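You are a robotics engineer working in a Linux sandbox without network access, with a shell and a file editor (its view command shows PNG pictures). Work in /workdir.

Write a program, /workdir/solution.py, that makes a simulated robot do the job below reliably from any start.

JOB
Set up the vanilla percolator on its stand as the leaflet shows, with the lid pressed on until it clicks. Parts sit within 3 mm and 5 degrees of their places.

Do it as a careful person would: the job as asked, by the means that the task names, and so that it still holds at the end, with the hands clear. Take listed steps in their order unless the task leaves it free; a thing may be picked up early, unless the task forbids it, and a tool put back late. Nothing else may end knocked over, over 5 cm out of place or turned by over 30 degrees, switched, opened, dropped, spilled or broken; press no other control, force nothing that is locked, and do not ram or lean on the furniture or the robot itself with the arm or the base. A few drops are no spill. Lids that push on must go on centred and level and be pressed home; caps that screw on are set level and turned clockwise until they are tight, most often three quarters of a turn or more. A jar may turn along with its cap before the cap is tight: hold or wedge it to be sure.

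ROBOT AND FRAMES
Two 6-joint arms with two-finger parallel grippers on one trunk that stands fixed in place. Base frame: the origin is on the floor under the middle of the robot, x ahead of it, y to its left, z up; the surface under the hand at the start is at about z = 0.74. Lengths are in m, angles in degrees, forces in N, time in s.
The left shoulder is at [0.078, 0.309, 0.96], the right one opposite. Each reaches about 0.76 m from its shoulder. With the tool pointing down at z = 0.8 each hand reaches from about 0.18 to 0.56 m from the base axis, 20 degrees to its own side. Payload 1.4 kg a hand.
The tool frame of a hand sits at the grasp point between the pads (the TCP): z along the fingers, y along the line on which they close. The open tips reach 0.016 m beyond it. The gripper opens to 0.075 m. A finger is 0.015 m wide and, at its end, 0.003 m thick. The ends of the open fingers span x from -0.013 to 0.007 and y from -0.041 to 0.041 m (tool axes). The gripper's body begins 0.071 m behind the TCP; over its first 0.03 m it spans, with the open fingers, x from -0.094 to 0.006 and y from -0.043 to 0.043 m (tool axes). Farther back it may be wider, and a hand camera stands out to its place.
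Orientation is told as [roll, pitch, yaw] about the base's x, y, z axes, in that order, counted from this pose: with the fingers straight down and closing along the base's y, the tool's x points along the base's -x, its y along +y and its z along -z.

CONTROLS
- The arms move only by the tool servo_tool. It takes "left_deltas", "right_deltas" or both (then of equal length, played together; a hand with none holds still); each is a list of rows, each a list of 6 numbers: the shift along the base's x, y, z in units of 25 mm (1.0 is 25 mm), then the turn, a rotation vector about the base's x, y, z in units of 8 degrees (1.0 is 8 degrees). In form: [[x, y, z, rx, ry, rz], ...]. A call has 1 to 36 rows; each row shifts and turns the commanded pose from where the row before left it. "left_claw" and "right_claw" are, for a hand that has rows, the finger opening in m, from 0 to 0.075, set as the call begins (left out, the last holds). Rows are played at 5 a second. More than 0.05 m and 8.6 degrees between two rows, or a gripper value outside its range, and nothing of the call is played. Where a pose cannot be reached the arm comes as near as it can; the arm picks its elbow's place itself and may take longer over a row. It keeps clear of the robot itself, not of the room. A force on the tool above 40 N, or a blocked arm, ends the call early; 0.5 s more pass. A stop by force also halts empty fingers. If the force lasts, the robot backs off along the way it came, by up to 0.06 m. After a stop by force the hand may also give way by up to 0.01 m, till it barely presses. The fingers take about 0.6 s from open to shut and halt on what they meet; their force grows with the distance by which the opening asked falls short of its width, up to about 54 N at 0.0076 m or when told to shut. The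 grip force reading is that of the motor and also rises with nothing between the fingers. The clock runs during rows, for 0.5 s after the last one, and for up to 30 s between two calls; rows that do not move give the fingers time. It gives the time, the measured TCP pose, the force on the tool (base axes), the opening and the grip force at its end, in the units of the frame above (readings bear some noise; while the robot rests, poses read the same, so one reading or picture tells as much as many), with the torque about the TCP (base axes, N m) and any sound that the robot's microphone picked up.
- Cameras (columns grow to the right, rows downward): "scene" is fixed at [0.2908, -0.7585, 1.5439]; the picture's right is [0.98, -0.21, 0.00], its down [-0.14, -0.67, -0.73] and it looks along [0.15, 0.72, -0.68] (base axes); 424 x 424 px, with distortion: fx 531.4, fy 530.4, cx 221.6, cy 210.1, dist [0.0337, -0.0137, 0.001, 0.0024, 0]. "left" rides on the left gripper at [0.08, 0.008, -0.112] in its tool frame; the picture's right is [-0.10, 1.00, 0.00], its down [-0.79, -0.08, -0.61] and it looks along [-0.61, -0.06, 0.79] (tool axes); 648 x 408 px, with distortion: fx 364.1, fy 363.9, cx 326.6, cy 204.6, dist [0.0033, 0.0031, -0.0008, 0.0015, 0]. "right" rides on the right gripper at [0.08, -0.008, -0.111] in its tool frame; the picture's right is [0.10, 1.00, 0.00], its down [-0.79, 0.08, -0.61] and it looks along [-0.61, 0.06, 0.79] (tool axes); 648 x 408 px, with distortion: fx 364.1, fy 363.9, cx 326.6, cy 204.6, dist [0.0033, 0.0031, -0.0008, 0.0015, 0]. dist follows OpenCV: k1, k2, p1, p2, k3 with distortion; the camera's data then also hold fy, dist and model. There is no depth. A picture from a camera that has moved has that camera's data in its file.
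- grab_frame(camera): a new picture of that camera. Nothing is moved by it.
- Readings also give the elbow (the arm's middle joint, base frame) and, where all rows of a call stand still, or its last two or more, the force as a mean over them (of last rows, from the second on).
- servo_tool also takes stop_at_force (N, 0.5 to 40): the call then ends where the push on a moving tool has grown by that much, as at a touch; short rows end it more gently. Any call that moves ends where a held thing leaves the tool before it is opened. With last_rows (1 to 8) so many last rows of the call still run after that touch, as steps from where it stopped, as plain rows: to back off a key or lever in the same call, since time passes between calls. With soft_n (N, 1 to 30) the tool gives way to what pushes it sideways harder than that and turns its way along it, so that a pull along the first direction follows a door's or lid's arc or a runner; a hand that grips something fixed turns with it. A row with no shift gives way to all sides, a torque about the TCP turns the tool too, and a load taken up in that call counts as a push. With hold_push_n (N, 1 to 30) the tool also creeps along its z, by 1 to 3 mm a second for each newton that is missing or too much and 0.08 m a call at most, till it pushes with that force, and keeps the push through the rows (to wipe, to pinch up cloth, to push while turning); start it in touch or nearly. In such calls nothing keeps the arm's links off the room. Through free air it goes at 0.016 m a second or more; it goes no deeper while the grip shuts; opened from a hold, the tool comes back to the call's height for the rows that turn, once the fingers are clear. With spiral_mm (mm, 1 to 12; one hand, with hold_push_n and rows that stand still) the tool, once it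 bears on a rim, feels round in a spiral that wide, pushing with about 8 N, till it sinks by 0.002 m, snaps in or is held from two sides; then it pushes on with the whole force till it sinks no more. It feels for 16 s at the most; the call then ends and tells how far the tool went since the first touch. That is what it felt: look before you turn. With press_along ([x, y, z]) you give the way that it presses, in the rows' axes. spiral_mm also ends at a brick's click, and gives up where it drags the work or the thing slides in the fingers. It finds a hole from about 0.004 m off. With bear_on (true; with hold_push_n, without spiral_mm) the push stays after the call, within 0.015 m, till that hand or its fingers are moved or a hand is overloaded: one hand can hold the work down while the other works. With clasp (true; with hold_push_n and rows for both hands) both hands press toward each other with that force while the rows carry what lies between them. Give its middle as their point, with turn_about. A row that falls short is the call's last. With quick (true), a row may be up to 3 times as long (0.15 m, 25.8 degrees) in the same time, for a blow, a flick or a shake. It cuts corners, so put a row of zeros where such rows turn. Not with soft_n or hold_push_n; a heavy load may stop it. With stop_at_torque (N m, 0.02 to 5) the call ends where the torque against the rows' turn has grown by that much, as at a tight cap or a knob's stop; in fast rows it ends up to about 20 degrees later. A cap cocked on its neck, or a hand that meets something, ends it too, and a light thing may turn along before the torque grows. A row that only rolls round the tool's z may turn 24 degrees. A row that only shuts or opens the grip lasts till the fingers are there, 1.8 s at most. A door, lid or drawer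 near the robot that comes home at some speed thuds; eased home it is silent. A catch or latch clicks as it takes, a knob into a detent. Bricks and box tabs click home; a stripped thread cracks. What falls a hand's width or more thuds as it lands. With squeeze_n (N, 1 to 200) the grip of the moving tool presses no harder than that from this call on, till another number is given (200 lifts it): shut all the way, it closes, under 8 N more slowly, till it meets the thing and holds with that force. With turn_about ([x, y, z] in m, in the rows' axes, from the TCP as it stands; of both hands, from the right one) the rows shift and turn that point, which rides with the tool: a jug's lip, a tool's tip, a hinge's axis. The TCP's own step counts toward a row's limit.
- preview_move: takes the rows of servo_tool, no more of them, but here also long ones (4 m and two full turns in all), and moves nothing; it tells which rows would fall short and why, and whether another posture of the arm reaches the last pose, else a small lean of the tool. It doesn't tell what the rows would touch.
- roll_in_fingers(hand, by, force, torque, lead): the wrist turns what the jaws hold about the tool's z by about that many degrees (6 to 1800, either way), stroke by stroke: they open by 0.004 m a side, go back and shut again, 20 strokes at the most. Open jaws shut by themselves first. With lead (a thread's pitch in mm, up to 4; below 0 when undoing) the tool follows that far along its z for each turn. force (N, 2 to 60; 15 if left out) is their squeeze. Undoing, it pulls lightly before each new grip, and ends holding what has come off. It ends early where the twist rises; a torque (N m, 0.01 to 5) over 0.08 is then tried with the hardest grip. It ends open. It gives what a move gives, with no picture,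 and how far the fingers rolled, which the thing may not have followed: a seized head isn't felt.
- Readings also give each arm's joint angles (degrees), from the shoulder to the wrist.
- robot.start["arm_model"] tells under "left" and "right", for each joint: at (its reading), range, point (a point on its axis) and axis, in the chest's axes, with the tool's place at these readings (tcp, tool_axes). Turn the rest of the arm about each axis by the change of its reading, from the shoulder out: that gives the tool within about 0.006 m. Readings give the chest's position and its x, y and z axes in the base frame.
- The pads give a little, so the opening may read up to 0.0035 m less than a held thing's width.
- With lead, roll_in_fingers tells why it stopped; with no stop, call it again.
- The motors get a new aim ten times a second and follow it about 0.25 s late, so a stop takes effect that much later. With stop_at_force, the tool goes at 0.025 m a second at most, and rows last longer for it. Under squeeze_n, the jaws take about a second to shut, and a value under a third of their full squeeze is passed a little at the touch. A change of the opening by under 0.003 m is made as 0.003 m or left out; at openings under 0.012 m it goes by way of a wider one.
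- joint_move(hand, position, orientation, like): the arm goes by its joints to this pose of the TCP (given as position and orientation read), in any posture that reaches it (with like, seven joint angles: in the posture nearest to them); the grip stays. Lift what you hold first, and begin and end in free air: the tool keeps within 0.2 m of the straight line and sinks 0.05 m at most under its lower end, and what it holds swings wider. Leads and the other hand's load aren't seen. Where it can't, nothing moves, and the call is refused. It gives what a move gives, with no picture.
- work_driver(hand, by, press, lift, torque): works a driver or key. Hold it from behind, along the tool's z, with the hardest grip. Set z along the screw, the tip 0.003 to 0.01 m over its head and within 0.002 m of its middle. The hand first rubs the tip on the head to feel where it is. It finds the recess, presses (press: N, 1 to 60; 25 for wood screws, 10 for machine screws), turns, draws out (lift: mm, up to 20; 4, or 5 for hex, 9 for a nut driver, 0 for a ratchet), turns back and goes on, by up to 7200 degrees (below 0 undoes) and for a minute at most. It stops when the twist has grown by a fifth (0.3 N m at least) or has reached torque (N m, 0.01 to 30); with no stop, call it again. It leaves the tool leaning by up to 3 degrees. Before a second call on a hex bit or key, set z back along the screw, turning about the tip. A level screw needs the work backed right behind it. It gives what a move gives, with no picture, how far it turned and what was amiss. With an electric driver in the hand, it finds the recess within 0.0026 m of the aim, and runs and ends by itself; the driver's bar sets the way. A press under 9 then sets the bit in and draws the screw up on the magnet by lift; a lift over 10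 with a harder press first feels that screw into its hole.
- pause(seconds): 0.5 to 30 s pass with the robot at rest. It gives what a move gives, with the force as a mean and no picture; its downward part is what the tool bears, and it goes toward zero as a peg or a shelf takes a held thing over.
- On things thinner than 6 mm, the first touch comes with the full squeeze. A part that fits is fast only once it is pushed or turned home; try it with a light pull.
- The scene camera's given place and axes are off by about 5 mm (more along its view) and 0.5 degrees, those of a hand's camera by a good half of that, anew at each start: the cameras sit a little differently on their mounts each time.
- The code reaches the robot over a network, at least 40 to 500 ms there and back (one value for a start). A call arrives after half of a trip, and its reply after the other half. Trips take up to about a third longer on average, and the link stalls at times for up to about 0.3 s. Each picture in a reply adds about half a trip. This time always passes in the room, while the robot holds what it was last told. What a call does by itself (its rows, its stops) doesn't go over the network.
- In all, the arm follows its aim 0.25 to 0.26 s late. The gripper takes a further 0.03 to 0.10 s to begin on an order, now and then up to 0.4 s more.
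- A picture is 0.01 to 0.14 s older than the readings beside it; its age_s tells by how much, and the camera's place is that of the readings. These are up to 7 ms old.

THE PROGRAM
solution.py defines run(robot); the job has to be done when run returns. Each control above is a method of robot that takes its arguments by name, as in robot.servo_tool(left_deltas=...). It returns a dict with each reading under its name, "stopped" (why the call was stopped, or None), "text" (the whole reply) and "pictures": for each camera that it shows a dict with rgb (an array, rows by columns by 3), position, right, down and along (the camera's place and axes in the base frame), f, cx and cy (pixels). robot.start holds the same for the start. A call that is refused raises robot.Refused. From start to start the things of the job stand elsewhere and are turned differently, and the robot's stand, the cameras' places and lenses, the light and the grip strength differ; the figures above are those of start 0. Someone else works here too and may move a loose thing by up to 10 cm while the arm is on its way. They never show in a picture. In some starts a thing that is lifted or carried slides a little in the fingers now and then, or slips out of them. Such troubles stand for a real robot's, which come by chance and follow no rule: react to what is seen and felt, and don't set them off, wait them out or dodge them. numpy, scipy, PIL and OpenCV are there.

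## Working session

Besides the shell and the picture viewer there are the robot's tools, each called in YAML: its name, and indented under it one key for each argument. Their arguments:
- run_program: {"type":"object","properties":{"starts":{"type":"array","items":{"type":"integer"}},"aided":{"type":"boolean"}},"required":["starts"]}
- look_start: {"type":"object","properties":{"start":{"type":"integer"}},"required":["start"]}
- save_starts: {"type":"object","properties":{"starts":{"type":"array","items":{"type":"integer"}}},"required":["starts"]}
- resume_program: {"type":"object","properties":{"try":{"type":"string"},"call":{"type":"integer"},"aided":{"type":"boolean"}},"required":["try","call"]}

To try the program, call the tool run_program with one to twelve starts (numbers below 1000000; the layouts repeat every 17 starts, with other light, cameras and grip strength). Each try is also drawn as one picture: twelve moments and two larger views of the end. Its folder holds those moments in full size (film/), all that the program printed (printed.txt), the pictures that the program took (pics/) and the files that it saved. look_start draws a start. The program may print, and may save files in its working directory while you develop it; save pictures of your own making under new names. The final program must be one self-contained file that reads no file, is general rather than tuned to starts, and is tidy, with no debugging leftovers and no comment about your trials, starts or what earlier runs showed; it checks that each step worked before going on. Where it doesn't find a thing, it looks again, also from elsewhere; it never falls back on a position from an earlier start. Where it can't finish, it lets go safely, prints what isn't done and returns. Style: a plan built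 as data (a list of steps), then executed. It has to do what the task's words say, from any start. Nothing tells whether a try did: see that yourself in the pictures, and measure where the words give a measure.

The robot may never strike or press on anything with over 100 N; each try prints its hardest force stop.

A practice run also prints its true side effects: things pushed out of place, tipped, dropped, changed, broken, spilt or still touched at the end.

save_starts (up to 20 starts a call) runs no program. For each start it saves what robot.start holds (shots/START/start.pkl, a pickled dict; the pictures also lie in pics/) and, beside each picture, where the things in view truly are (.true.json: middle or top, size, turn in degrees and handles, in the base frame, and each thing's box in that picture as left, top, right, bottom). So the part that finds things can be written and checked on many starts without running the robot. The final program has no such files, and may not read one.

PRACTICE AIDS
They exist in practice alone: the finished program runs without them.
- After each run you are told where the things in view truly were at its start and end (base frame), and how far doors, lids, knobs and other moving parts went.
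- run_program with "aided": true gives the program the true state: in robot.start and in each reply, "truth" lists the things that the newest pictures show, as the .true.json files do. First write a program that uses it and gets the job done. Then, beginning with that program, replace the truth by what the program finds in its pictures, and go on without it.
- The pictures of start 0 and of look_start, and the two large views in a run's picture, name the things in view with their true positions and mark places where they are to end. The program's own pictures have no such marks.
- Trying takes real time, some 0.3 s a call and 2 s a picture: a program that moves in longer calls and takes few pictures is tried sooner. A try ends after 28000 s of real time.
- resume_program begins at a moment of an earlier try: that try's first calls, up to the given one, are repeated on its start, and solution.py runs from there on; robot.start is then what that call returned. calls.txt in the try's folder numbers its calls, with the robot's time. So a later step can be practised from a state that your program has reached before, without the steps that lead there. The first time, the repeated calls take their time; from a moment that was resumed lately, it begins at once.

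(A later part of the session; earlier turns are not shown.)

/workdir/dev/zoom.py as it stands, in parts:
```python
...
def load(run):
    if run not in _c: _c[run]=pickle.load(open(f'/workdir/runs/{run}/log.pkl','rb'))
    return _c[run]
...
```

View /workdir/pics/m.png

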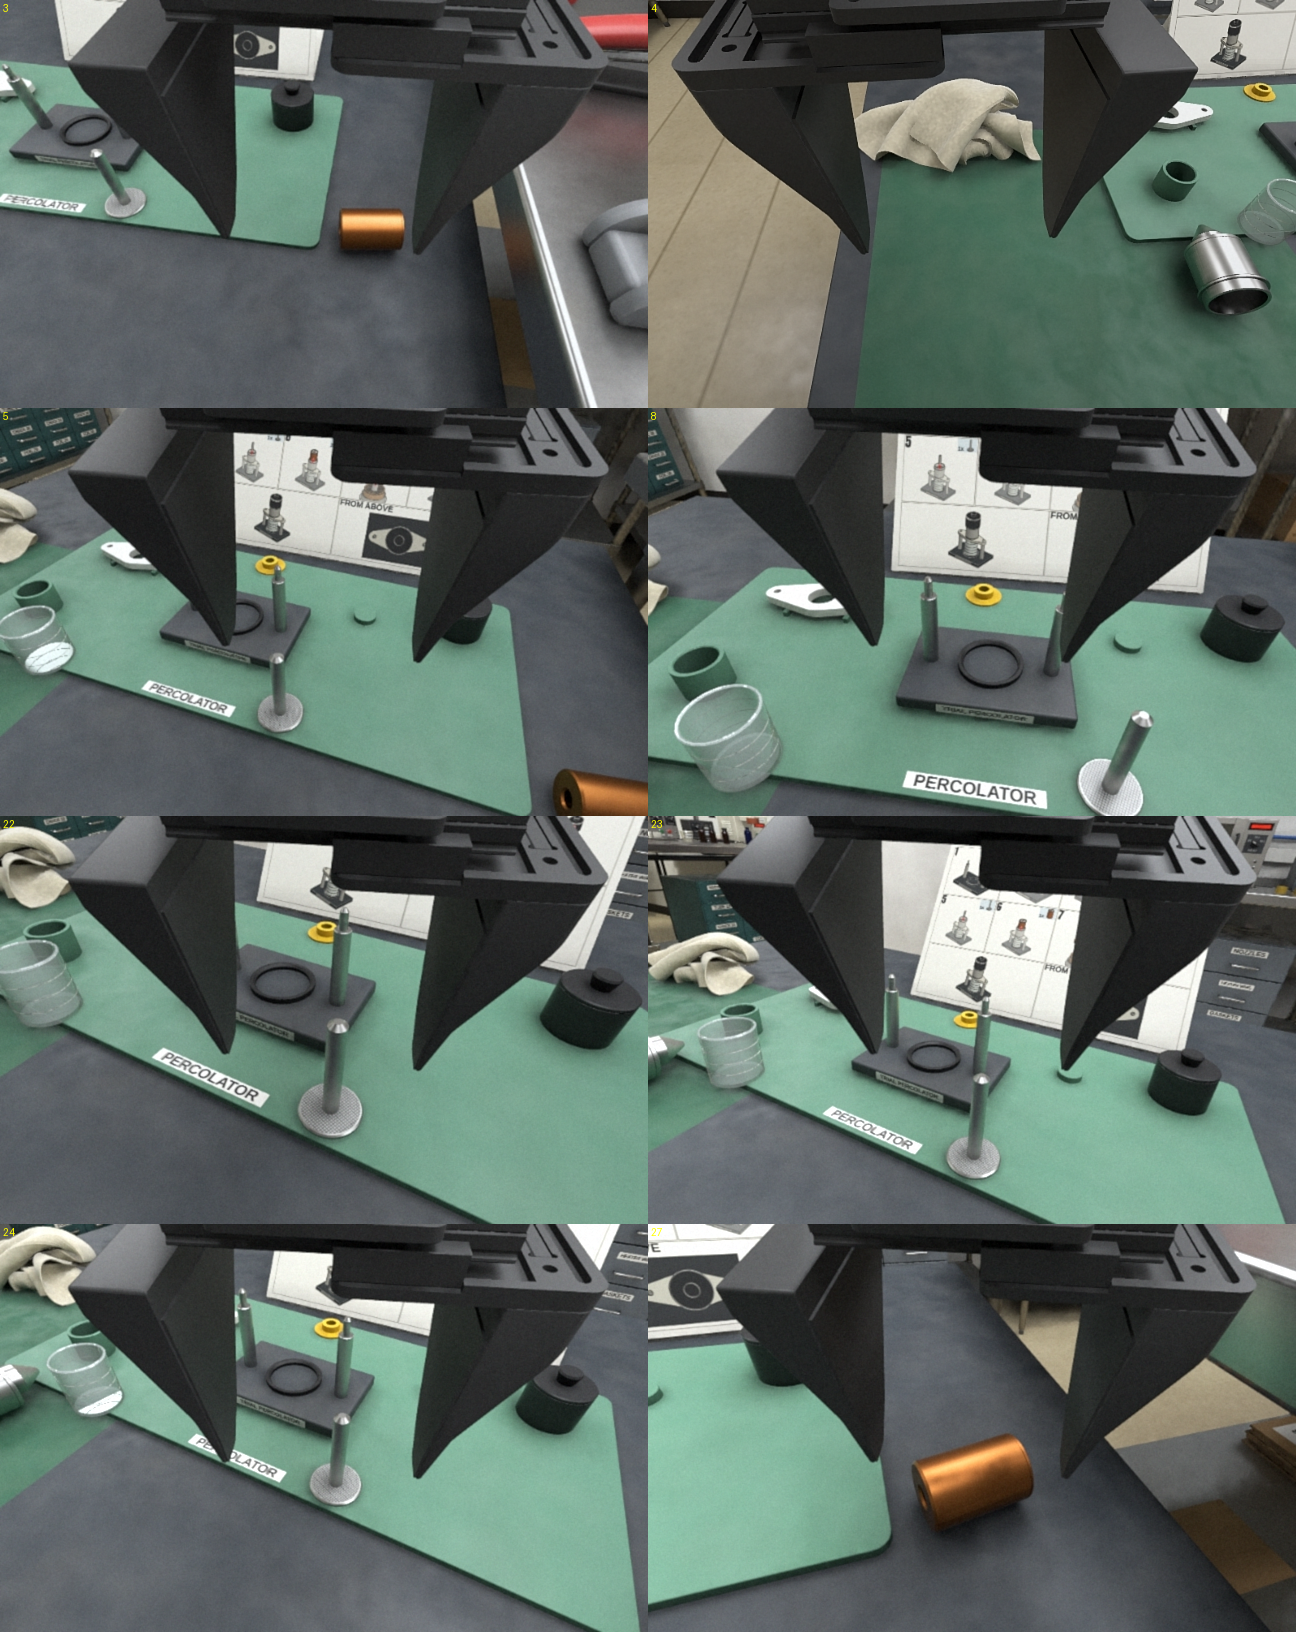

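```bash
cd /workdir && cat > src/a_geom.py <<'EOF'
import math
from dataclasses import dataclass, field

import cv2
import numpy as np
from scipy.spatial import ConvexHull
from scipy.spatial.transform import Rotation

MM = 0.001
DEG = math.pi / 180
UP = np.array([0.0, 0.0, 1.0])


# ---------------------------------------------------------------- rigid motions
# Poses are 4 x 4 matrices. The helpers also take stacks of them.

def length(v):
    return np.linalg.norm(v, axis=-1)


def unit(v):
    v = np.asarray(v, float)
    return v / np.maximum(length(v), 1e-12)[..., None]


def dot(a, b):
    return (a * b).sum(-1)


def skew(v):
    return np.cross(np.eye(3), np.asarray(v, float)[..., None, :])


def turn(vector):
    """Rotation matrix of a rotation vector in radians."""
    vector = np.asarray(vector, float)
    angle, cross = length(vector)[..., None, None], skew(unit(vector))
    return np.eye(3) + np.sin(angle) * cross + (1 - np.cos(angle)) * cross @ cross


def turn_vector(matrix):
    return Rotation.from_matrix(matrix).as_rotvec()


def frame(position=(0, 0, 0), rotation=np.eye(3)):
    position, rotation = np.asarray(position, float), np.asarray(rotation, float)
    pose = np.zeros(np.broadcast_shapes(position.shape[:-1], rotation.shape[:-2]) + (4, 4))
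    pose[..., :3, :3], pose[..., :3, 3], pose[..., 3, 3] = rotation, position, 1
    return pose


def origin(pose):
    return pose[..., :3, 3]


def axis_of(pose):
    return pose[..., :3, 2]


def rotate(matrix, vector):
    return (matrix[..., :3, :3] @ np.asarray(vector, float)[..., None])[..., 0]


def inverse(pose):
    back = np.swapaxes(pose[..., :3, :3], -1, -2)
    return frame(-rotate(back, origin(pose)), back)


def apply(pose, points):
    """A list of points carried by a pose, or by each pose of a stack."""
    return points @ np.swapaxes(pose[..., :3, :3], -1, -2) + pose[..., None, :3, 3]


def point_at(pose, point):
    return rotate(pose, point) + origin(pose)


def shifted(pose, shift):
    return frame(origin(pose) + shift, pose[..., :3, :3])


def spin(angle):
    """The motion that turns about the z axis."""
    return frame(rotation=turn(np.multiply.outer(angle, UP)))


def hinge(point, vector):
    """The motion that turns by a rotation vector about a point."""
    rotation = turn(vector)
    return frame(point - rotate(rotation, point), rotation)


def nudged(pose, twist):
    """The pose after a small shift and turn, both in its own axes."""
    return pose @ frame(twist[..., :3], turn(twist[..., 3:]))


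def twist_between(a, b):
    step = inverse(a) @ b
    return np.concatenate([origin(step), turn_vector(step[..., :3, :3])], -1)


def between(a, b, share):
    return nudged(a, np.multiply.outer(share, twist_between(a, b)))


def least_turn(a, b):
    """The smallest rotation that takes direction a to direction b."""
    a, b = unit(a), unit(b)
    axis = np.cross(a, b)
    if length(axis) < 1e-9:
        axis = np.cross(a, np.eye(3)[np.argmin(np.abs(a))])
    return turn(unit(axis) * angle_between(a, b))


def angle_between(a, b):
    return np.arccos(np.clip(dot(unit(a), unit(b)), -1, 1))


def angle_about(axis, a, b):
    """The angle by which a has to turn about the axis to point like b."""
    return np.arctan2(dot(np.cross(a, b), axis), dot(a, b) - dot(a, axis) * dot(b, axis))


def wrapped(angle):
    return (angle + math.pi) % (2 * math.pi) - math.pi


def spread(shift, angle):
    """Covariance of a twist from its standard deviations in mm and degrees."""
    return np.diag(np.r_[np.broadcast_to(shift, 3) * MM, np.broadcast_to(angle, 3) * DEG] ** 2)
EOF
cat > src/b_chain.py <<'EOF'
# ---------------------------------------------------------------- arm kinematics

JOINTS = [0, 1, 3, 4, 5, 6]
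FINGERS_DOWN = np.diag([-1.0, 1.0, -1.0])


class Chain:
    """An arm with a swivel, three parallel hinges and a two-axis wrist."""

    def __init__(self, start, side):
        model = start["arm_model"][side]
        chest = frame(start["chest position"], np.transpose(start["chest axes"]))
        self.at = np.radians(model["at"])[JOINTS]
        self.limits = np.radians(model["range"])[JOINTS]
        self.points = apply(chest, np.array(model["point"])[JOINTS])
        self.axes = unit(rotate(chest, np.array(model["axis"])[JOINTS]))
        self.tool = chest @ frame(model["tcp"], turn(turn_vector(np.transpose(model["tool_axes"]))))
        self.wrist = self.points[4] + self.axes[4] * dot(self.points[5] - self.points[4], self.axes[4])
        ahead = np.cross(self.axes[1], UP)
        self.ahead = unit(ahead * np.sign(dot(ahead, self.wrist - self.points[0])))

    def links(self, angles):
        """The motion of each link from where it is at the model's readings."""
        moves = hinge(self.points, self.axes * (angles - self.at)[..., None])
        for joint in range(1, 6):
            moves[..., joint, :, :] = moves[..., joint - 1, :, :] @ moves[..., joint, :, :]
        return moves

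    def pose(self, angles):
        return self.links(angles)[..., 5, :, :] @ self.tool

    def solve(self, pose):
        """Joint angles for a tool pose, and the room left to the nearest limit (below 0: no way)."""
        points, axes, normal = self.points, self.axes, self.axes[1]
        move = pose @ inverse(self.tool)
        swivel = angle_about(axes[0], self.ahead, point_at(move, self.wrist) - points[0])
        move = hinge(points[0], -np.multiply.outer(swivel, axes[0])) @ move
        roll_axis = rotate(move, axes[5])
        yaw_axis = unit(np.cross(normal, roll_axis)) * np.sign(dot(np.cross(normal, axes[5]), axes[4]))
        pitch = angle_about(normal, axes[4], yaw_axis)
        yaw = angle_about(yaw_axis, rotate(turn(np.multiply.outer(pitch, normal)), axes[5]), roll_axis)
        roll = angle_about(roll_axis, yaw_axis, rotate(move, axes[4]))

        plane = self.ahead + 1j * np.cross(normal, self.ahead)
        upper, fore = (points[2] - points[1]) @ plane, (points[3] - points[2]) @ plane
        span = (point_at(move, self.wrist) - points[1]) @ plane \
            - np.exp(1j * pitch) * ((self.wrist - points[3]) @ plane)
        stretch = (abs(span) ** 2 - abs(upper) ** 2 - abs(fore) ** 2) / (2 * abs(upper * fore))
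        bend, first_bend = np.arccos(np.clip(stretch, -1, 1)), np.angle(fore / upper)
        elbow = bend * np.sign(first_bend) - first_bend
        shoulder = np.angle(span / (upper + fore * np.exp(1j * elbow)))
        senses = np.sign(axes[1:4] @ normal)
        angles = self.at + np.stack([swivel, shoulder * senses[0], elbow * senses[1],
                                     (pitch - shoulder - elbow) * senses[2], yaw, roll], -1)
        middle = self.limits.mean(1)
        angles = middle + wrapped(angles - middle)
        room = np.minimum(angles - self.limits[:, 0], self.limits[:, 1] - angles).min(-1)
        return angles, np.minimum(room, np.where(stretch < 1, (bend - 12 * DEG) / 2, -stretch))
EOF
cat > build.py <<'EOF'
"""python3 build.py [tail]: concatenates src/*.py into dev/core.py, and into solution.py (with a dev tail if one is named)"""
import glob,sys
text='\n\n'.join(open(f).read() for f in sorted(glob.glob('/workdir/src/*.py')))
open('/workdir/dev/core.py','w').write(text)
if len(sys.argv)>1:
    open('/workdir/solution.py','w').write(text if sys.argv[1]=='final' else text+'\n\n'+''.join(open(f'/workdir/dev/{t}.py').read()+'\n' for t in sys.argv[1:]))
EOF
python3 build.py; cd dev; export OMP_NUM_THREADS=1 OPENBLAS_NUM_THREADS=1; cat > t1.py <<'EOF'
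from core import *; import pickle,re,time
from base import rpy2R
np.set_printoptions(precision=2,suppress=True,linewidth=200)
st=pickle.load(open('/workdir/shots/4/start.pkl','rb'))
for h in('left','right'):
    c=Chain(st,h); print(np.degrees(c.limits).T, c.points.round(4), c.axes.round(3))
    q=np.random.uniform(c.limits[:,0]+.1,c.limits[:,1]-.1,(5000,6)); q[:,1]=np.random.uniform(0,1.2,5000); q[:,2]=np.random.uniform(.6,2,5000)
    T=c.pose(q); t=time.time(); q2,room=c.solve(T); print(time.time()-t,np.percentile(np.degrees(abs(q2-q).max(1)),[50,90,99]),np.percentile(length(origin(c.pose(q2))-origin(T))*1e3,[50,90,99]))
print(open('/workdir/runs/005_start4/log.txt').read()[:600])
EOF
python3 t1.py
```

```text
[[-148.  -88.    2.  -88.    2. -118.]
 [ 173.  118.  175.   88.  178.  118.]] [[0.06 0.3  0.92]
 [0.08 0.31 0.96]
 [0.1  0.32 1.22]
 [0.34 0.41 1.21]
 [0.38 0.42 1.14]
 [0.34 0.41 1.1 ]] [[ 0.    0.   -1.  ]
 [-0.35  0.94  0.  ]
 [-0.35  0.94  0.  ]
 [-0.35  0.94  0.  ]
 [ 0.94  0.35  0.01]
 [-0.   -0.02  1.  ]]
0.00659942626953125 [0.01 0.03 0.06] [0.05 0.06 0.08]
[[-148.  -88.    2.  -88.    2. -118.]
 [ 173.  118.  175.   88.  178.  118.]] [[ 0.06 -0.3   0.92]
 [ 0.08 -0.3   0.96]
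 [ 0.1  -0.29  1.22]
 [ 0.35 -0.25  1.21]
 [ 0.39 -0.24  1.14]
 [ 0.35 -0.25  1.1 ]] [[ 0.    0.    1.  ]
 [-0.17  0.99  0.  ]
 [-0.17  0.99  0.  ]
 [-0.17  0.99  0.  ]
 [-0.99 -0.17  0.  ]
 [-0.    0.   -1.  ]]
0.006762027740478516 [0.01 0.02 0.05] [0.03 0.04 0.04]
go right [ 0.27 -0.42  0.97] [0. 0. 0.] -> [0.2673, -0.4215, 0.9691] [0.0, 0.5, -0.2] [-1.5, 0.2, -0.8] 0.0751 None
snap 3 right home
go left [0.27 0.42 0.97] [0. 0. 0.] -> [0.271, 0.4199, 0.9696] [0.4, 0.3, 0.2] [3.7, 2.9, 1.4] 0.0751 None
snap 4 left home
go right [ 0.33 -0.25  0.96] [ -0. -10.  10.] -> [0.3285, -0.2488, 0.9595] [0.4, -9.6, 10.1] [-1.3, -0.3, 0.3] 0.0751 None
snap 5 right survey
go right [ 0.395 -0.144  0.957] [ 0.  0. 25.] -> [0.3948, -0.1439, 0.9586] [0.0, -0.1, 24.8] [-1.9, -1.7, -0.8] 0.0751 None
snap 6 right stand
go right [ 0.433 -0.126  0.911] [ 0.  0. 25.] -> [0.4311
```

```bash
cd /workdir && cat > dev/x1.py <<'EOF'
import pickle
def run(robot):
    L=[]; last=robot.start; ch={h:Chain(last,h) for h in('left','right')}
    rd=lambda r,h:frame(r[h+'_position'],Rotation.from_euler('xyz',r[h+'_orientation'],degrees=True).as_matrix()@FINGERS_DOWN)
    aim={h:rd(last,h) for h in ch}
    def tp(p,tilt,yaw): return frame(p,Rotation.from_euler('xyz',[0,-tilt,yaw],degrees=True).as_matrix()@FINGERS_DOWN)
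    def go(h,T,tag,hold=0,n=None,**k):
        a=aim[h]; d=origin(T)-origin(a); rv=turn_vector(T[:3,:3]@a[:3,:3].T)
        n=n or int(max(1,np.ceil(length(d)/.03),np.ceil(length(rv)/DEG/6)))
        r=robot.servo_tool(**{h+'_deltas':[np.r_[d/n/.025,rv/n/DEG/8].tolist()]*n+[[0]*6]*hold},**k); aim[h]=T
        L.append(dict(tag=tag,h=h,aim=T,read=rd(r,h),r=r,k=k)); return r
    def pause(h,s):
        r=robot.pause(seconds=s); L.append(dict(tag='pause',h=h,aim=aim[h],read=rd(r,h),r=r,k={}))
    S=np.array([.51,-.09])
    go('right',tp([.3,-.36,.97],0,0),'home'); go('left',tp([.3,.36,.97],0,0),'home')
    for h,yaw in(('right',25),('left',-41)):
        T=tp([.51,-.09,.93],40,yaw); go(h,T,'far',**{h+'_claw':0.0}); q0=ch[h].solve(T)[0]
        for d in [2,1,.5,0,-.25,-.5,-.75,-1,-2,-1.75,-1.5,-1.25,-1,0]:
            go(h,ch[h].pose(q0+d*DEG*np.array([1,1,1,1,1,1])),'step')
            if d in(2,-2): pause(h,2)
        rng=np.random.default_rng(1)
        for i in range(8): go(h,ch[h].pose(q0+rng.uniform(-2,2,6)*DEG),'rand')
        if h=='right':
            p=np.array([.52,-.24,0])
            go(h,tp(p+[0,0,.86],35,8),'far'); go(h,tp(p+[0,0,.79],35,8),'far')
            for z in np.arange(.78,.729,-.005): r=go(h,tp(p+[0,0,z],35,8),'press',hold=2)
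            for z in np.arange(.74,.791,.01): r=go(h,tp(p+[0,0,z],35,8),'back',hold=2)
            r=go(h,tp(p+[0,0,.74],35,8),'stop4',n=10,stop_at_force=4); aim[h]=rd(r,h); pause(h,1)
            go(h,aim[h],'still'); go(h,shifted(aim[h],[0,0,.02]),'up'); go(h,tp(p+[0,0,.77],35,8),'down')
            r=go(h,aim[h],'push20',n=15,hold_push_n=20,press_along=[0,0,-1]); pause(h,1); aim[h]=rd(r,h)
            go(h,shifted(aim[h],[0,0,.03]),'up'); go(h,tp(p+[0,0,.9],35,8),'far')
        go(h,tp([.3,.36 if h=='left' else -.36,.97],0,0),'home')
    pickle.dump((L,robot.start['arm_model']),open('log.pkl','wb'))
EOF
python3 build.py x1
```

```text
(no output)
```

run_program:
  starts: [4,16]

```text
start 4: the program ran to its end; ended at 113 s after 82 calls; force stops 0; side effects: none; picture: runs/007_start4/film.png
truly, at the start (base frame, m): receiving beaker middle [0.397, 0.077, 0.776], turned 32.0 degrees; bridge plate middle [0.59, 0.11, 0.76], turned -90.0 degrees; percolator body middle [0.349, 0.161, 0.767], turned -96.0 degrees; stemmed sieve middle [0.415, -0.184, 0.789], turned 66.0 degrees; vanilla basket middle [0.414, -0.462, 0.762], turned 8.0 degrees; spreader disc middle [0.646, -0.07, 0.754], turned -147.0 degrees; percolator lid middle [0.602, -0.343, 0.776], turned 39.0 degrees; percolator stand middle [0.51, -0.09, 0.799], turned -90.0 degrees; cheesecloth middle [0.58, 0.409, 0.768], its own corners [[0.564, 0.39, 0.749], [0.523, 0.301, 0.744], [0.556, 0.473, 0.77], [0.62, 0.557, 0.741]], 21% lying open; percolator board middle [0.53, -0.09, 0.76], turned -90.0 degrees; tape dispenser middle [0.3, -0.65, 0.936], turned 90.0 degrees
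truly, at the end (base frame, m): receiving beaker middle [0.397, 0.077, 0.776], turned 32.0 degrees; bridge plate middle [0.59, 0.11, 0.76], turned -90.0 degrees; percolator body middle [0.349, 0.161, 0.767], turned -96.0 degrees; stemmed sieve middle [0.415, -0.184, 0.789], turned 66.0 degrees; vanilla basket middle [0.414, -0.462, 0.762], turned 8.0 degrees; spreader disc middle [0.646, -0.07, 0.754], turned -147.0 degrees; percolator lid middle [0.602, -0.343, 0.776], turned 39.0 degrees; tape dispenser middle [0.3, -0.65, 0.936], turned 90.0 degrees; cheesecloth middle [0.58, 0.409, 0.768], its own corners [[0.564, 0.39, 0.749], [0.523, 0.301, 0.744], [0.556, 0.473, 0.77], [0.62, 0.557, 0.741]], 21% lying open; stapler middle [0.51, -0.66, 0.916], turned 80.0 degrees; stapler arm middle [0.51, -0.659, 0.941], turned to -0.0 degrees (shut 0.0, open 9.0); percolator stand middle [0.51, -0.09, 0.799], turned -90.0 degrees; percolator board middle [0.53, -0.09, 0.76], turned -90.0 degrees
truly, parts that move: stapler arm turns from 0 (shut) to 9 (open) degrees: -0 at the start, -0 to -0 on the way, -0 at the end

start 16: the program ran to its end; ended at 98 s after 82 calls; force stops 0; side effects: none; picture: runs/007_start16/film.png
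truly, at the start (base frame, m): receiving beaker middle [0.431, 0.073, 0.776], turned 150.0 degrees; bridge plate middle [0.59, 0.11, 0.76], turned -90.0 degrees; percolator body middle [0.499, 0.218, 0.793], turned -142.0 degrees; stemmed sieve middle [0.439, -0.228, 0.789], turned -111.0 degrees; vanilla basket middle [0.445, -0.397, 0.78], turned 47.0 degrees; spreader disc middle [0.605, -0.028, 0.754], turned -99.0 degrees; percolator lid middle [0.626, -0.262, 0.776], turned -144.0 degrees; cheesecloth middle [0.58, 0.409, 0.768], its own corners [[0.564, 0.39, 0.749], [0.523, 0.301, 0.744], [0.556, 0.473, 0.77], [0.62, 0.557, 0.741]], 21% lying open; percolator stand middle [0.51, -0.09, 0.799], turned -90.0 degrees; percolator board middle [0.53, -0.09, 0.76], turned -90.0 degrees; tape dispenser middle [0.3, -0.65, 0.936], turned 90.0 degrees
truly, at the end (base frame, m): receiving beaker middle [0.431, 0.073, 0.776], turned 150.0 degrees; bridge plate middle [0.59, 0.11, 0.76], turned -90.0 degrees; percolator body middle [0.499, 0.218, 0.793], turned -142.0 degrees; stemmed sieve middle [0.439, -0.228, 0.789], turned -111.0 degrees; vanilla basket middle [0.445, -0.397, 0.78], turned 47.0 degrees; spreader disc middle [0.605, -0.028, 0.754], turned -99.0 degrees; percolator lid middle [0.626, -0.262, 0.776], turned -144.0 degrees; tape dispenser middle [0.3, -0.65, 0.936], turned 90.0 degrees; cheesecloth middle [0.58, 0.409, 0.768], its own corners [[0.564, 0.39, 0.749], [0.523, 0.301, 0.744], [0.556, 0.473, 0.77], [0.62, 0.557, 0.741]], 21% lying open; stapler middle [0.51, -0.66, 0.916], turned 80.0 degrees; stapler arm middle [0.51, -0.659, 0.941], turned to -0.0 degrees (shut 0.0, open 9.0); percolator stand middle [0.51, -0.09, 0.799], turned -90.0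 degrees; percolator board middle [0.53, -0.09, 0.76], turned -90.0 degrees
truly, parts that move: stapler arm turns from 0 (shut) to 9 (open) degrees: -0 at the start, -0 to -0 on the way, -0 at the end
```

```bash
cd /workdir/dev; export OMP_NUM_THREADS=1 OPENBLAS_NUM_THREADS=1; cat > t2.py <<'EOF'
from core import *; import pickle,sys
np.set_printoptions(precision=2,suppress=True,linewidth=200,formatter={'float':lambda v:'%6.2f'%v})
L,am=pickle.load(open(f'/workdir/runs/{sys.argv[1]}/log.pkl','rb')); st={'arm_model':am,'chest position':L[0]['r']['chest position'],'chest axes':L[0]['r']['chest axes']}
ch={h:Chain(st,h) for h in('left','right')}; pq={}
for e in L:
    h=e['h']
    if h!=sys.argv[2]: continue
    qa=ch[h].solve(e['aim'])[0]/DEG; qr=ch[h].solve(e['read'])[0]/DEG; r=e['r']
    if e['tag'] in('step','rand') or (e['tag']=='pause' and r['time']<40): print(e['tag'].ljust(6),'moved',qr-pq.get(h,qr),'lag',qa-qr)
    else: print(e['tag'].ljust(6),'z %.1f'%(e['read'][2,3]*1e3),'err',(origin(e['aim'])-origin(e['read']))*1e3,'lag',qa-qr,r[h+'_wrist_force'],r.get(h+'_mean force'),r['stopped'])
    pq[h]=qr
for e in L:
    if e['tag'] in('stop4','push20') and sys.argv[2]=='right': print(e['r']['text'][:300],list(e['r']))
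EOF
python3 t2.py 007_start4 right; python3 t2.py 007_start16 left | head -20
```

```text
home   z 970.2 err [  2.40   0.30  -0.20] lag [  0.16   0.31  -0.32  -0.18  -0.04  -0.04] [-0.9, 1.2, 0.0] None None
far    z 929.7 err [  0.10  -0.30   0.30] lag [  0.03  -0.23   0.41  -0.48   0.10  -0.36] [-4.1, -1.3, -1.5] None None
step   moved [  2.19   1.56   2.05   1.53   1.83   1.42] lag [ -0.16   0.21   0.36  -0.01   0.27   0.22]
pause  moved [ -0.09   0.02  -0.00  -0.01   0.11   0.01] lag [ -0.07   0.19   0.36   0.00   0.17   0.21]
step   moved [ -0.56  -0.21  -0.97  -0.45  -0.80  -0.65] lag [ -0.52  -0.60   0.33  -0.55  -0.03  -0.14]
step   moved [ -0.61  -0.42  -0.61  -0.47  -0.16  -0.27] lag [ -0.40  -0.68   0.44  -0.57  -0.37  -0.37]
step   moved [ -0.55  -0.49  -0.43  -0.59  -0.81  -0.67] lag [ -0.35  -0.69   0.37  -0.48  -0.06  -0.20]
step   moved [ -0.13  -0.22  -0.18  -0.20   0.02  -0.10] lag [ -0.47  -0.72   0.30  -0.53  -0.33  -0.35]
step   moved [ -0.34  -0.30  -0.39  -0.31  -0.25  -0.18] lag [ -0.39  -0.67   0.44  -0.48  -0.33  -0.42]
step   moved [ -0.18  -0.44   0.27  -1.03  -0.39  -0.43] lag [ -0.45  -0.48  -0.08   0.30  -0.18  -0.23]
step   moved [ -0.29  -0.02  -0.36   0.28  -0.13  -0.14] lag [ -0.42  -0.71   0.03  -0.23  -0.31  -0.34]
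step   moved [ -1.27  -1.29  -0.47  -1.31  -1.32  -1.15] lag [ -0.14  -0.42  -0.50   0.08   0.01  -0.20]
pause  moved [  0.03   0.07  -0.08   0.11   0.12   0.02] lag [ -0.17  -0.49  -0.42  -0.03  -0.11  -0.21]
step   moved [  0.19   0.05   0.05   0.10  -0.00  -0.02] lag [ -0.11  -0.28  -0.22   0.12   0.14   0.05]
step   moved [  0.06   0.04   0.01   0.14   0.22   0.11] lag [  0.08  -0.08   0.01   0.24   0.17   0.19]
step   moved [  0.16  -0.10   0.56  -0.16   0.15   0.04] lag [  0.17   0.27  -0.29   0.65   0.27   0.41]
step   moved [  0.27   0.18   0.04   0.67   0.36   0.54] lag [  0.14   0.34  -0.08   0.22   0.16   0.12]
step   moved [  0.61   0.89   1.17   0.73   0.71   0.72] lag [  0.53   0.45  -0.26   0.50   0.45   0.40]
rand   moved [  0.35   1.87  -0.97   1.70  -0.05   0.02] lag [  0.23   0.39  -0.71   0.59  -0.25   0.08]
rand   moved [  1.29  -1.61   1.03  -3.03   1.21   0.39] lag [  0.20  -0.17  -0.12  -0.07   0.31   0.15]
rand   moved [ -1.63   1.07  -1.03   1.57  -1.92  -0.26] lag [ -0.16   0.28  -0.07   0.07  -0.25  -0.14]
rand   moved [ -0.56  -1.41   1.59  -0.60   1.05   1.93] lag [ -0.10  -0.42   0.13  -0.02   0.10   0.24]
rand   moved [  2.72   0.92  -0.23  -0.14  -1.15   0.33] lag [  0.22   0.52  -0.48   0.11  -0.04  -0.14]
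rand   moved [ -1.07  -1.38  -0.15   1.70   1.72   0.03] lag [ -0.50  -0.54   0.00   0.41   0.05  -0.37]
rand   moved [ -1.85   1.11  -1.05  -1.74   0.33  -0.31] lag [ -0.55   0.01   0.40  -0.71  -0.17  -0.32]
rand   moved [  2.00  -0.39   1.24   1.14  -0.21  -0.25] lag [ -0.34  -0.68   0.68  -0.06  -0.47  -0.46]
far    z 865.1 err [ -1.80  -1.20  -5.10] lag [ -0.18   0.17   0.98  -1.06  -0.20  -0.14] [1.0, -0.3, 0.5] None None
far    z 794.6 err [ -2.20  -1.90  -4.60] lag [ -0.29   0.28   0.81  -0.99  -0.31  -0.16] [-1.3, 0.1, 1.0] None None
press  z 783.5 err [ -0.80  -1.80  -3.50] lag [ -0.31   0.35   0.44  -0.78  -0.32  -0.17] [-0.2, 0.1, 0.0] [0.58, -0.17, 1.06] None
press  z 779.0 err [ -1.90  -1.20  -4.00] lag [ -0.20   0.31   0.62  -0.82  -0.26  -0.08] [0.2, 0.9, 1.1] [0.26, 0.14, 1.62] None
press  z 774.4 err [ -1.20  -1.00  -4.40] lag [ -0.19   0.49   0.40  -0.79  -0.25  -0.07] [0.7, 0.3, 0.1] [0.52, 0.0, 1.49] None
press  z 768.6 err [ -1.80  -0.80  -3.60] lag [ -0.15   0.30   0.53  -0.72  -0.23  -0.04] [0.3, 0.1, 0.5] [0.2, 0.26, 1.66] None
press  z 763.9 err [ -1.80  -1.00  -3.90] lag [ -0.17   0.35   0.53  -0.78  -0.24  -0.06] [-0.3, -0.9, 1.0] [0.3, 0.34, 1.01] None
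press  z 759.5 err [ -1.60  -0.40  -4.50] lag [ -0.05   0.50   0.44  -0.84  -0.07   0.04] [0.0, -0.1, 1.0] [0.1, 0.48, 2.34] None
press  z 759.2 err [ -1.70  -0.30  -9.20] lag [ -0.04   1.24   0.53  -1.67  -0.06   0.05] [-2.9, 0.4, 6.5] [-2.2, 0.07, 6.72] None
press  z 758.6 err [ -1.30  -0.40 -13.60] lag [ -0.03   2.05   0.32  -2.18  -0.02  -0.03] [-5.4, 0.3, 9.9] [-6.47, -0.24, 10.96] None
press  z 758.5 err [ -1.30  -0.60 -18.50] lag [ -0.04   2.86   0.35  -3.01   0.03   0.04] [-7.1, -0.4, 11.3] [-7.3, -0.84, 12.17] None
press  z 758.2 err [ -1.30  -0.90 -23.20] lag [ -0.13   3.65   0.35  -3.80  -0.11  -0.02] [-10.0, -1.4, 14.8] [-10.99, -1.24, 15.43] None
press  z 757.8 err [ -1.40  -1.00 -27.80] lag [ -0.14   4.42   0.36  -4.57  -0.12  -0.03] [-13.6, -1.6, 19.1] [-14.31, -2.12, 19.71] None
back   z 758.3 err [ -1.50  -0.60 -18.30] lag [ -0.08   2.80   0.40  -3.01  -0.09   0.01] [-8.6, -0.4, 12.7] [-8.06, -1.16, 12.64] None
back   z 758.9 err [ -1.60  -0.90  -8.90] lag [ -0.08   1.23   0.40  -1.43   0.01   0.01] [-3.9, -0.5, 6.0] [-3.16, 0.01, 5.73] None
back   z 759.4 err [ -1.50  -0.50   0.60] lag [ -0.04  -0.33   0.45  -0.12  -0.02  -0.04] [1.3, -0.1, -0.7] [1.44, 0.07, -1.18] None
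back   z 766.8 err [ -0.70  -0.40   3.20] lag [ -0.03  -0.61   0.14   0.47   0.04   0.06] [1.4, 0.4, -1.0] [2.17, 0.52, -1.55] None
back   z 776.9 err [  0.60  -0.70   3.10] lag [ -0.10  -0.42  -0.14   0.45   0.00   0.00] [-0.1, 0.5, -1.4] [1.13, -0.11, -1.5] None
back   z 785.7 err [  2.80  -0.80   4.30] lag [ -0.14  -0.33  -0.49   0.42   0.03   0.05] [-0.3, 1.3, -0.8] [-0.73, -0.24, -1.84] None
stop4  z 778.7 err [  0.20  -0.50 -38.70] lag [ -0.06   6.06   0.92  -7.18   0.02   0.03] [-0.3, 0.0, 0.2] None stopped in row 5 (right hand): the force on the tool changed by as much as was asked; the commanded pose now lies on the row's line, as far along as the tool got
pause  z 778.7 err [  0.00   0.10   0.00] lag [ -0.00   0.00  -0.00   0.00  -0.06  -0.08] [0.4, 0.6, -0.2] [1.26, 0.22, -0.84] None
still  z 778.7 err [  0.00   0.10   0.00] lag [ -0.00   0.00  -0.00   0.00  -0.06  -0.08] [-0.3, 0.3, -0.7] [0.58, 0.21, -0.38] None
up     z 797.9 err [  0.60   1.70   0.80] lag [  0.21  -0.01  -0.16   0.07   0.06   0.09] [0.9, 0.6, -3.4] None None
down   z 775.4 err [ -1.30   0.90  -5.40] lag [  0.11   0.77   0.03  -0.40  -0.03   0.09] [0.5, 0.6, 1.3] None None
push20 z 757.8 err [ -2.40   1.50  12.20] lag [  0.21  -2.08  -0.21   2.80   0.03   0.17] [-13.6, -0.8, 21.2] [-9.32, -0.83, 15.21] None
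pause  z 757.8 err [ -2.40   1.50  12.20] lag [  0.21  -2.08  -0.21   2.80   0.03   0.17] [-13.2, -1.9, 20.5] [-13.87, -1.03, 21.28] None
up     z 759.3 err [  0.10  -0.10  28.50] lag [  0.03  -4.27  -1.00   5.37   0.12   0.02] [-0.2, 0.3, 1.6] None None
far    z 866.5 err [  1.50   1.60  33.50] lag [  0.20  -2.72  -4.02   6.23   0.11   0.16] [3.7, 0.7, -1.3] None None
home   z 939.1 err [  1.40   1.60  30.90] lag [  0.49  -0.58  -6.45   6.98   0.20   0.39] [4.0, 0.0, 0.8] None None
time: 61.5
left_position: [0.2994, 0.3605, 0.9702]
left_orientation: [0.2, 0.0, -0.1]
left_wrist_force: [-0.2, 0.5, -0.1]
left_moment: [0.02, 0.04, 0.0]
left_grip_width: 0.0751
left_gripper_force: 0.1
left_joint angles: [-12.0, 3.9, 0.0, 102.9, 73.3, 90.2, -12.0]
left_elbow: [0.0972, 0.3079, 1.223]
 ['stopped', 'text', 'time', 'left_position', 'left_orientation', 'left_wrist_force', 'left_moment', 'left_grip_width', 'left_gripper_force', 'left_joint angles', 'left_elbow', 'right_position', 'right_orientation', 'right_wrist_force', 'right_moment', 'right_grip_width', 'right_gripper_force', 'right_joint angles', 'right_elbow', "right joints allow a turn about the tool's z of", 'chest position', 'chest axes', 'stopped in row 5 (right hand)', 'pictures']
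time: 69.9
left_position: [0.2994, 0.3605, 0.9702]
left_orientation: [0.2, 0.0, -0.1]
left_wrist_force: [0.0, 0.1, 0.2]
left_mean force: [0.12, 0.05, 0.05]
left_moment: [0.0, 0.02, -0.01]
left_grip_width: 0.0751
left_gripper_force: 0.0
left_joint angles: [-12.0, 3.9, 0.0, 102.9, 73.3, 90.2, -12.0]
l ['stopped', 'text', 'time', 'left_position', 'left_orientation', 'left_wrist_force', 'left_mean force', 'left_moment', 'left_grip_width', 'left_gripper_force', 'left_joint angles', 'left_elbow', 'right_position', 'right_orientation', 'right_wrist_force', 'right_mean force', 'right_moment', 'right_grip_width', 'right_gripper_force', 'right_joint angles', 'right_elbow', "right joints allow a turn about the tool's z of", 'chest position', 'chest axes', 'pictures']
home   z 968.6 err [  0.90  -0.40   1.40] lag [  0.02  -0.00  -0.35   0.18  -0.14   0.12] [0.5, 0.2, 1.1] None None
far    z 931.5 err [  2.10  -0.50  -1.50] lag [ -0.19   0.25   0.04  -0.59  -0.38  -0.22] [-6.9, 7.4, -3.0] None None
step   moved [  1.94   1.91   2.23   1.30   1.63   1.69] lag [ -0.12   0.34  -0.21   0.12  -0.01   0.09]
pause  z 895.3 err [  1.03   0.73  -1.47] lag [ -0.12   0.31  -0.29   0.14   0.04   0.17] [0.2, -0.2, 0.1] [0.09, -0.03, 0.41] None
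step   moved [ -0.65  -0.54  -0.43  -1.05  -0.64  -0.73] lag [ -0.48  -0.15  -0.86   0.19  -0.32  -0.11]
step   moved [ -0.56  -0.21  -1.54   0.14  -0.13  -0.23] lag [ -0.42  -0.45   0.19  -0.45  -0.69  -0.38]
step   moved [ -0.54  -0.04  -0.43  -0.34  -0.71  -0.66] lag [ -0.38  -0.91   0.12  -0.61  -0.47  -0.22]
step   moved [ -0.40  -0.40  -0.20  -0.50  -0.42  -0.39] lag [ -0.22  -0.76   0.07  -0.36  -0.31  -0.07]
step   moved [ -0.20  -0.21  -0.03  -0.46  -0.04   0.08] lag [ -0.27  -0.80  -0.15  -0.15  -0.52  -0.40]
step   moved [ -0.16  -0.25  -0.65  -0.31  -0.21  -0.57] lag [ -0.36  -0.81   0.24  -0.09  -0.56  -0.09]
step   moved [ -0.16  -0.12  -0.09  -0.20  -0.04  -0.04] lag [ -0.46  -0.94   0.08  -0.14  -0.77  -0.30]
step   moved [ -1.12  -1.00  -0.91  -0.87  -1.17  -1.11] lag [ -0.34  -0.94  -0.01  -0.28  -0.59  -0.19]
pause  z 958.0 err [  1.91   0.90  10.39] lag [ -0.32  -0.94   0.00  -0.28  -0.58  -0.18] [0.0, -0.5, -1.0] [0.08, -0.12, -0.61] None
step   moved [  0.23   0.09  -0.07  -0.02   0.13   0.23] lag [ -0.30  -0.78   0.32  -0.01  -0.46  -0.16]
step   moved [  0.23  -0.08   0.17   0.41   0.16  -0.07] lag [ -0.28  -0.45   0.40  -0.16  -0.37   0.16]
step   moved [  0.07  -0.03   0.55  -0.22  -0.00   0.19] lag [ -0.10  -0.17   0.10   0.31  -0.12   0.22]
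step   moved [  0.39   0.35  -0.30   0.74   0.49   0.48] lag [ -0.24  -0.27   0.65  -0.19  -0.36  -0.01]
step   moved [  0.81   0.65   1.70   0.64   0.67   0.80] lag [ -0.05   0.07  -0.05   0.18  -0.04   0.19]
rand   moved [  0.10   1.83  -1.52   1.70  -0.29  -0.01] lag [ -0.10   0.05   0.05   0.27  -0.50  -0.11]
rand   moved [  1.27  -0.84   1.00  -3.06   1.16   0.44] lag [ -0.10  -1.28   0.67  -0.35   0.11  -0.09]
```

```bash
cd /workdir && python3 - <<'EOF'
import pickle
L,am=pickle.load(open('/workdir/runs/007_start4/log.pkl','rb'))
for e in L:
    if e['tag'] in('push20',): print(e['r']['text'][-500:])
EOF
cat > dev/x2.py <<'EOF'
import pickle
def run(robot):
    L=[]; last=robot.start; ch={h:Chain(last,h) for h in('left','right')}
    rd=lambda r,h:frame(r[h+'_position'],Rotation.from_euler('xyz',r[h+'_orientation'],degrees=True).as_matrix()@FINGERS_DOWN)
    aim={h:rd(last,h) for h in ch}; read=dict(aim)
    def tp(p,tilt,yaw): return frame(p,Rotation.from_euler('xyz',[0,-tilt,yaw],degrees=True).as_matrix()@FINGERS_DOWN)
    def play(paths,tag,goal=None,**k):
        kw={}
        for h,P in paths.items():
            kw[h+'_deltas']=[np.r_[(origin(b)-origin(a))/.025,turn_vector(b[:3,:3]@a[:3,:3].T)/DEG/8].tolist() for a,b in zip([aim[h]]+list(P),P)]; aim[h]=P[-1]
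        r=robot.servo_tool(**kw,**k)
        for h in paths: read[h]=rd(r,h); L.append(dict(tag=tag,h=h,aim=aim[h],read=read[h],goal=goal and goal[h],r=r))
    line=lambda h,T,n:between(aim[h],T,np.arange(1,n+1)/n)
    play({'right':line('right',tp([.3,-.36,.97],0,0),14),'left':line('left',tp([.3,.36,.97],0,0),14)},'home')
    base={'right':tp([.53,-.2,.91],35,10),'left':tp([.6,.12,.93],48,-18)}
    play({h:line(h,base[h],14) for h in ch},'far')
    rng=np.random.default_rng(1); band=np.array([.3,.45,.35,.35,.25,.2])*DEG
    for law in['A','A4','B','B4','C','D']:
        for i in range(6):
            G={h:shifted(base[h],rng.uniform(-2,2,3)*MM) for h in ch}; bias={h:np.zeros(6) for h in ch}; ps={h:np.zeros(6) for h in ch}
            for it in range(4):
                P={}
                for h,c in ch.items():
                    qg=c.solve(G[h])[0]; qr=c.solve(read[h])[0]; qa=c.solve(aim[h])[0]; e=qg-qr
                    if law[0]=='A': P[h]=line(h,c.pose(qa+e),4 if '4' in law else 1)
                    elif law[0]=='B':
                        s=np.clip(e/(.12*DEG),-1,1); want=np.where((qa-qr)*np.sign(e)>band*abs(s),qa-qr,band*s)
                        P[h]=line(h,c.pose(qg+want),4 if '4' in law else 1)
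                    else:
                        if it: bias[h]+=.7*e
                        amp=[2,-1.75,1.5,-1.25,1,-.8,.6,-.4,.2,0] if law=='C' else [1.6,-1.2,.8,-.4,0]
                        P[h]=c.pose(qg+bias[h]+np.outer(amp,band*[1,1,-1,1,1,1]))
                play(P,f'{law}_{it}',G)
    pickle.dump((L,robot.start['arm_model']),open('log.pkl','wb'))
EOF
python3 build.py x2
```

```text
, -0.2415, 0.7578]
right_orientation: [-0.1, -35.5, 8.0]
right_wrist_force: [-13.6, -0.8, 21.2]
right_mean force: [-9.32, -0.83, 15.21]
right_moment: [0.0, 0.07, -0.05]
right_grip_width: 0.0
right_gripper_force: 40.7
right_joint angles: [7.2, 39.9, 0.0, 110.6, -6.1, 89.6, -0.7]
right_elbow: [0.2479, -0.2761, 1.163]
right joints allow a turn about the tool's z of: [120.0, -120.0]
chest position: [-0.0006, -0.0002, 0.96]
chest axes: [[1.0, 0.0, 0.0007], [0.0, 1.0, -0.0001], [-0.0007, 0.0001, 1.0]]
```

run_program:
  starts: [4,16]

```text
start 4: the program ran to its end; ended at 238 s after 146 calls; force stops 0; side effects: none; picture: runs/008_start4/film.png
truly, at the start (base frame, m): receiving beaker middle [0.397, 0.077, 0.776], turned 32.0 degrees; bridge plate middle [0.59, 0.11, 0.76], turned -90.0 degrees; percolator body middle [0.349, 0.161, 0.767], turned -96.0 degrees; stemmed sieve middle [0.415, -0.184, 0.789], turned 66.0 degrees; vanilla basket middle [0.414, -0.462, 0.762], turned 8.0 degrees; spreader disc middle [0.646, -0.07, 0.754], turned -147.0 degrees; percolator lid middle [0.602, -0.343, 0.776], turned 39.0 degrees; percolator stand middle [0.51, -0.09, 0.799], turned -90.0 degrees; cheesecloth middle [0.58, 0.409, 0.768], its own corners [[0.564, 0.39, 0.749], [0.523, 0.301, 0.744], [0.556, 0.473, 0.77], [0.62, 0.557, 0.741]], 21%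 lying open; percolator board middle [0.53, -0.09, 0.76], turned -90.0 degrees; tape dispenser middle [0.3, -0.65, 0.936], turned 90.0 degrees
truly, at the end (base frame, m): receiving beaker middle [0.397, 0.077, 0.776], turned 32.0 degrees; bridge plate middle [0.59, 0.11, 0.76], turned -90.0 degrees; percolator body middle [0.349, 0.161, 0.767], turned -96.0 degrees; stemmed sieve middle [0.415, -0.184, 0.789], turned 66.0 degrees; vanilla basket middle [0.414, -0.462, 0.762], turned 8.0 degrees; spreader disc middle [0.646, -0.07, 0.754], turned -147.0 degrees; percolator lid middle [0.602, -0.343, 0.776], turned 39.0 degrees; percolator stand middle [0.51, -0.09, 0.799], turned -90.0 degrees; percolator board middle [0.53, -0.09, 0.76], turned -90.0 degrees; percolator leaflet middle [0.799, -0.142, 0.873], turned -88.0 degrees; cheesecloth middle [0.58, 0.409, 0.768], its own corners [[0.564, 0.39, 0.749], [0.523, 0.301, 0.744], [0.556, 0.473, 0.77], [0.62, 0.557, 0.741]], 21% lying open; stapler middle [0.51, -0.66, 0.916], turned 80.0 degrees
truly, parts that move: stapler arm turns from 0 (shut) to 9 (open) degrees: -0 at the start, -0 to -0 on the way, -0 at the end

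start 16: the program ran to its end; ended at 213 s after 146 calls; force stops 0; side effects: none; picture: runs/008_start16/film.png
truly, at the start (base frame, m): receiving beaker middle [0.431, 0.073, 0.776], turned 150.0 degrees; bridge plate middle [0.59, 0.11, 0.76], turned -90.0 degrees; percolator body middle [0.499, 0.218, 0.793], turned -142.0 degrees; stemmed sieve middle [0.439, -0.228, 0.789], turned -111.0 degrees; vanilla basket middle [0.445, -0.397, 0.78], turned 47.0 degrees; spreader disc middle [0.605, -0.028, 0.754], turned -99.0 degrees; percolator lid middle [0.626, -0.262, 0.776], turned -144.0 degrees; cheesecloth middle [0.58, 0.409, 0.768], its own corners [[0.564, 0.39, 0.749], [0.523, 0.301, 0.744], [0.556, 0.473, 0.77], [0.62, 0.557, 0.741]], 21% lying open; percolator stand middle [0.51, -0.09, 0.799], turned -90.0 degrees; percolator board middle [0.53, -0.09, 0.76], turned -90.0 degrees; tape dispenser middle [0.3, -0.65, 0.936], turned 90.0 degrees
truly, at the end (base frame, m): receiving beaker middle [0.431, 0.073, 0.776], turned 150.0 degrees; bridge plate middle [0.59, 0.11, 0.76], turned -90.0 degrees; percolator body middle [0.499, 0.218, 0.793], turned -142.0 degrees; stemmed sieve middle [0.439, -0.228, 0.789], turned -111.0 degrees; vanilla basket middle [0.445, -0.397, 0.78], turned 47.0 degrees; spreader disc middle [0.605, -0.028, 0.754], turned -99.0 degrees; percolator lid middle [0.626, -0.262, 0.776], turned -144.0 degrees; percolator stand middle [0.51, -0.09, 0.799], turned -90.0 degrees; percolator board middle [0.53, -0.09, 0.76], turned -90.0 degrees; percolator leaflet middle [0.811, -0.11, 0.873], turned -88.0 degrees; cheesecloth middle [0.58, 0.409, 0.768], its own corners [[0.564, 0.39, 0.749], [0.523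, 0.301, 0.744], [0.556, 0.473, 0.77], [0.62, 0.557, 0.741]], 21% lying open; stapler middle [0.51, -0.66, 0.916], turned 80.0 degrees
```

```bash
cd /workdir/dev; export OMP_NUM_THREADS=1 OPENBLAS_NUM_THREADS=1; cat > t3.py <<'EOF'
from core import *; import pickle,sys,collections
np.set_printoptions(precision=2,suppress=True,linewidth=200,formatter={'float':lambda v:'%5.2f'%v})
D=collections.defaultdict(list)
for run in sys.argv[1:]:
    L,am=pickle.load(open(f'/workdir/runs/{run}/log.pkl','rb'))
    for e in L:
        if e['goal'] is not None:
            d=(origin(e['goal'])-origin(e['read']))*1e3; D[e['tag']].append([length(d[:2]),abs(d[2]),length(twist_between(e['goal'],e['read'])[3:])/DEG])
for k,v in D.items(): print(k.ljust(6),np.median(v,0),np.percentile(v,90,axis=0))
print(np.array([e['r']['chest position'] for e in L]).std(0)*1e3)
EOF
python3 t3.py 008_start4 008_start16
```

```text
A_0    [ 1.27  1.61  0.23] [ 1.87  2.93  0.49]
A_1    [ 0.88  1.15  0.22] [ 2.12  2.56  0.60]
A_2    [ 0.91  0.61  0.22] [ 1.23  1.92  0.39]
A_3    [ 0.83  0.58  0.22] [ 1.37  1.94  0.32]
A4_0   [ 1.08  1.80  0.24] [ 1.58  3.52  0.48]
A4_1   [ 0.68  1.80  0.26] [ 1.36  3.13  0.43]
A4_2   [ 0.48  0.85  0.23] [ 0.95  1.84  0.38]
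A4_3   [ 0.65  0.88  0.22] [ 1.51  2.89  0.40]
B_0    [ 1.15  0.82  0.33] [ 2.37  1.83  0.52]
B_1    [ 1.48  0.92  0.32] [ 2.49  2.19  0.42]
B_2    [ 1.69  0.99  0.29] [ 2.64  2.40  0.54]
B_3    [ 1.56  0.63  0.30] [ 2.59  2.29  0.54]
B4_0   [ 1.73  0.80  0.28] [ 2.44  1.98  0.46]
B4_1   [ 1.76  1.30  0.41] [ 2.94  3.13  0.61]
B4_2   [ 1.58  0.87  0.33] [ 2.88  2.61  0.55]
B4_3   [ 2.08  0.80  0.37] [ 3.24  3.72  0.67]
C_0    [ 2.00  1.43  0.33] [ 3.85  2.79  0.59]
C_1    [ 0.85  0.95  0.22] [ 2.07  3.00  0.42]
C_2    [ 0.78  0.75  0.22] [ 1.53  1.66  0.34]
C_3    [ 0.98  1.25  0.22] [ 1.70  2.22  0.34]
D_0    [ 3.57  1.85  0.48] [ 5.38  2.94  0.78]
D_1    [ 1.26  2.41  0.22] [ 2.29  3.73  0.48]
D_2    [ 0.84  1.10  0.22] [ 1.31  2.37  0.40]
D_3    [ 0.86  0.77  0.22] [ 1.34  2.03  0.35]
[ 0.00  0.00  0.00]
```

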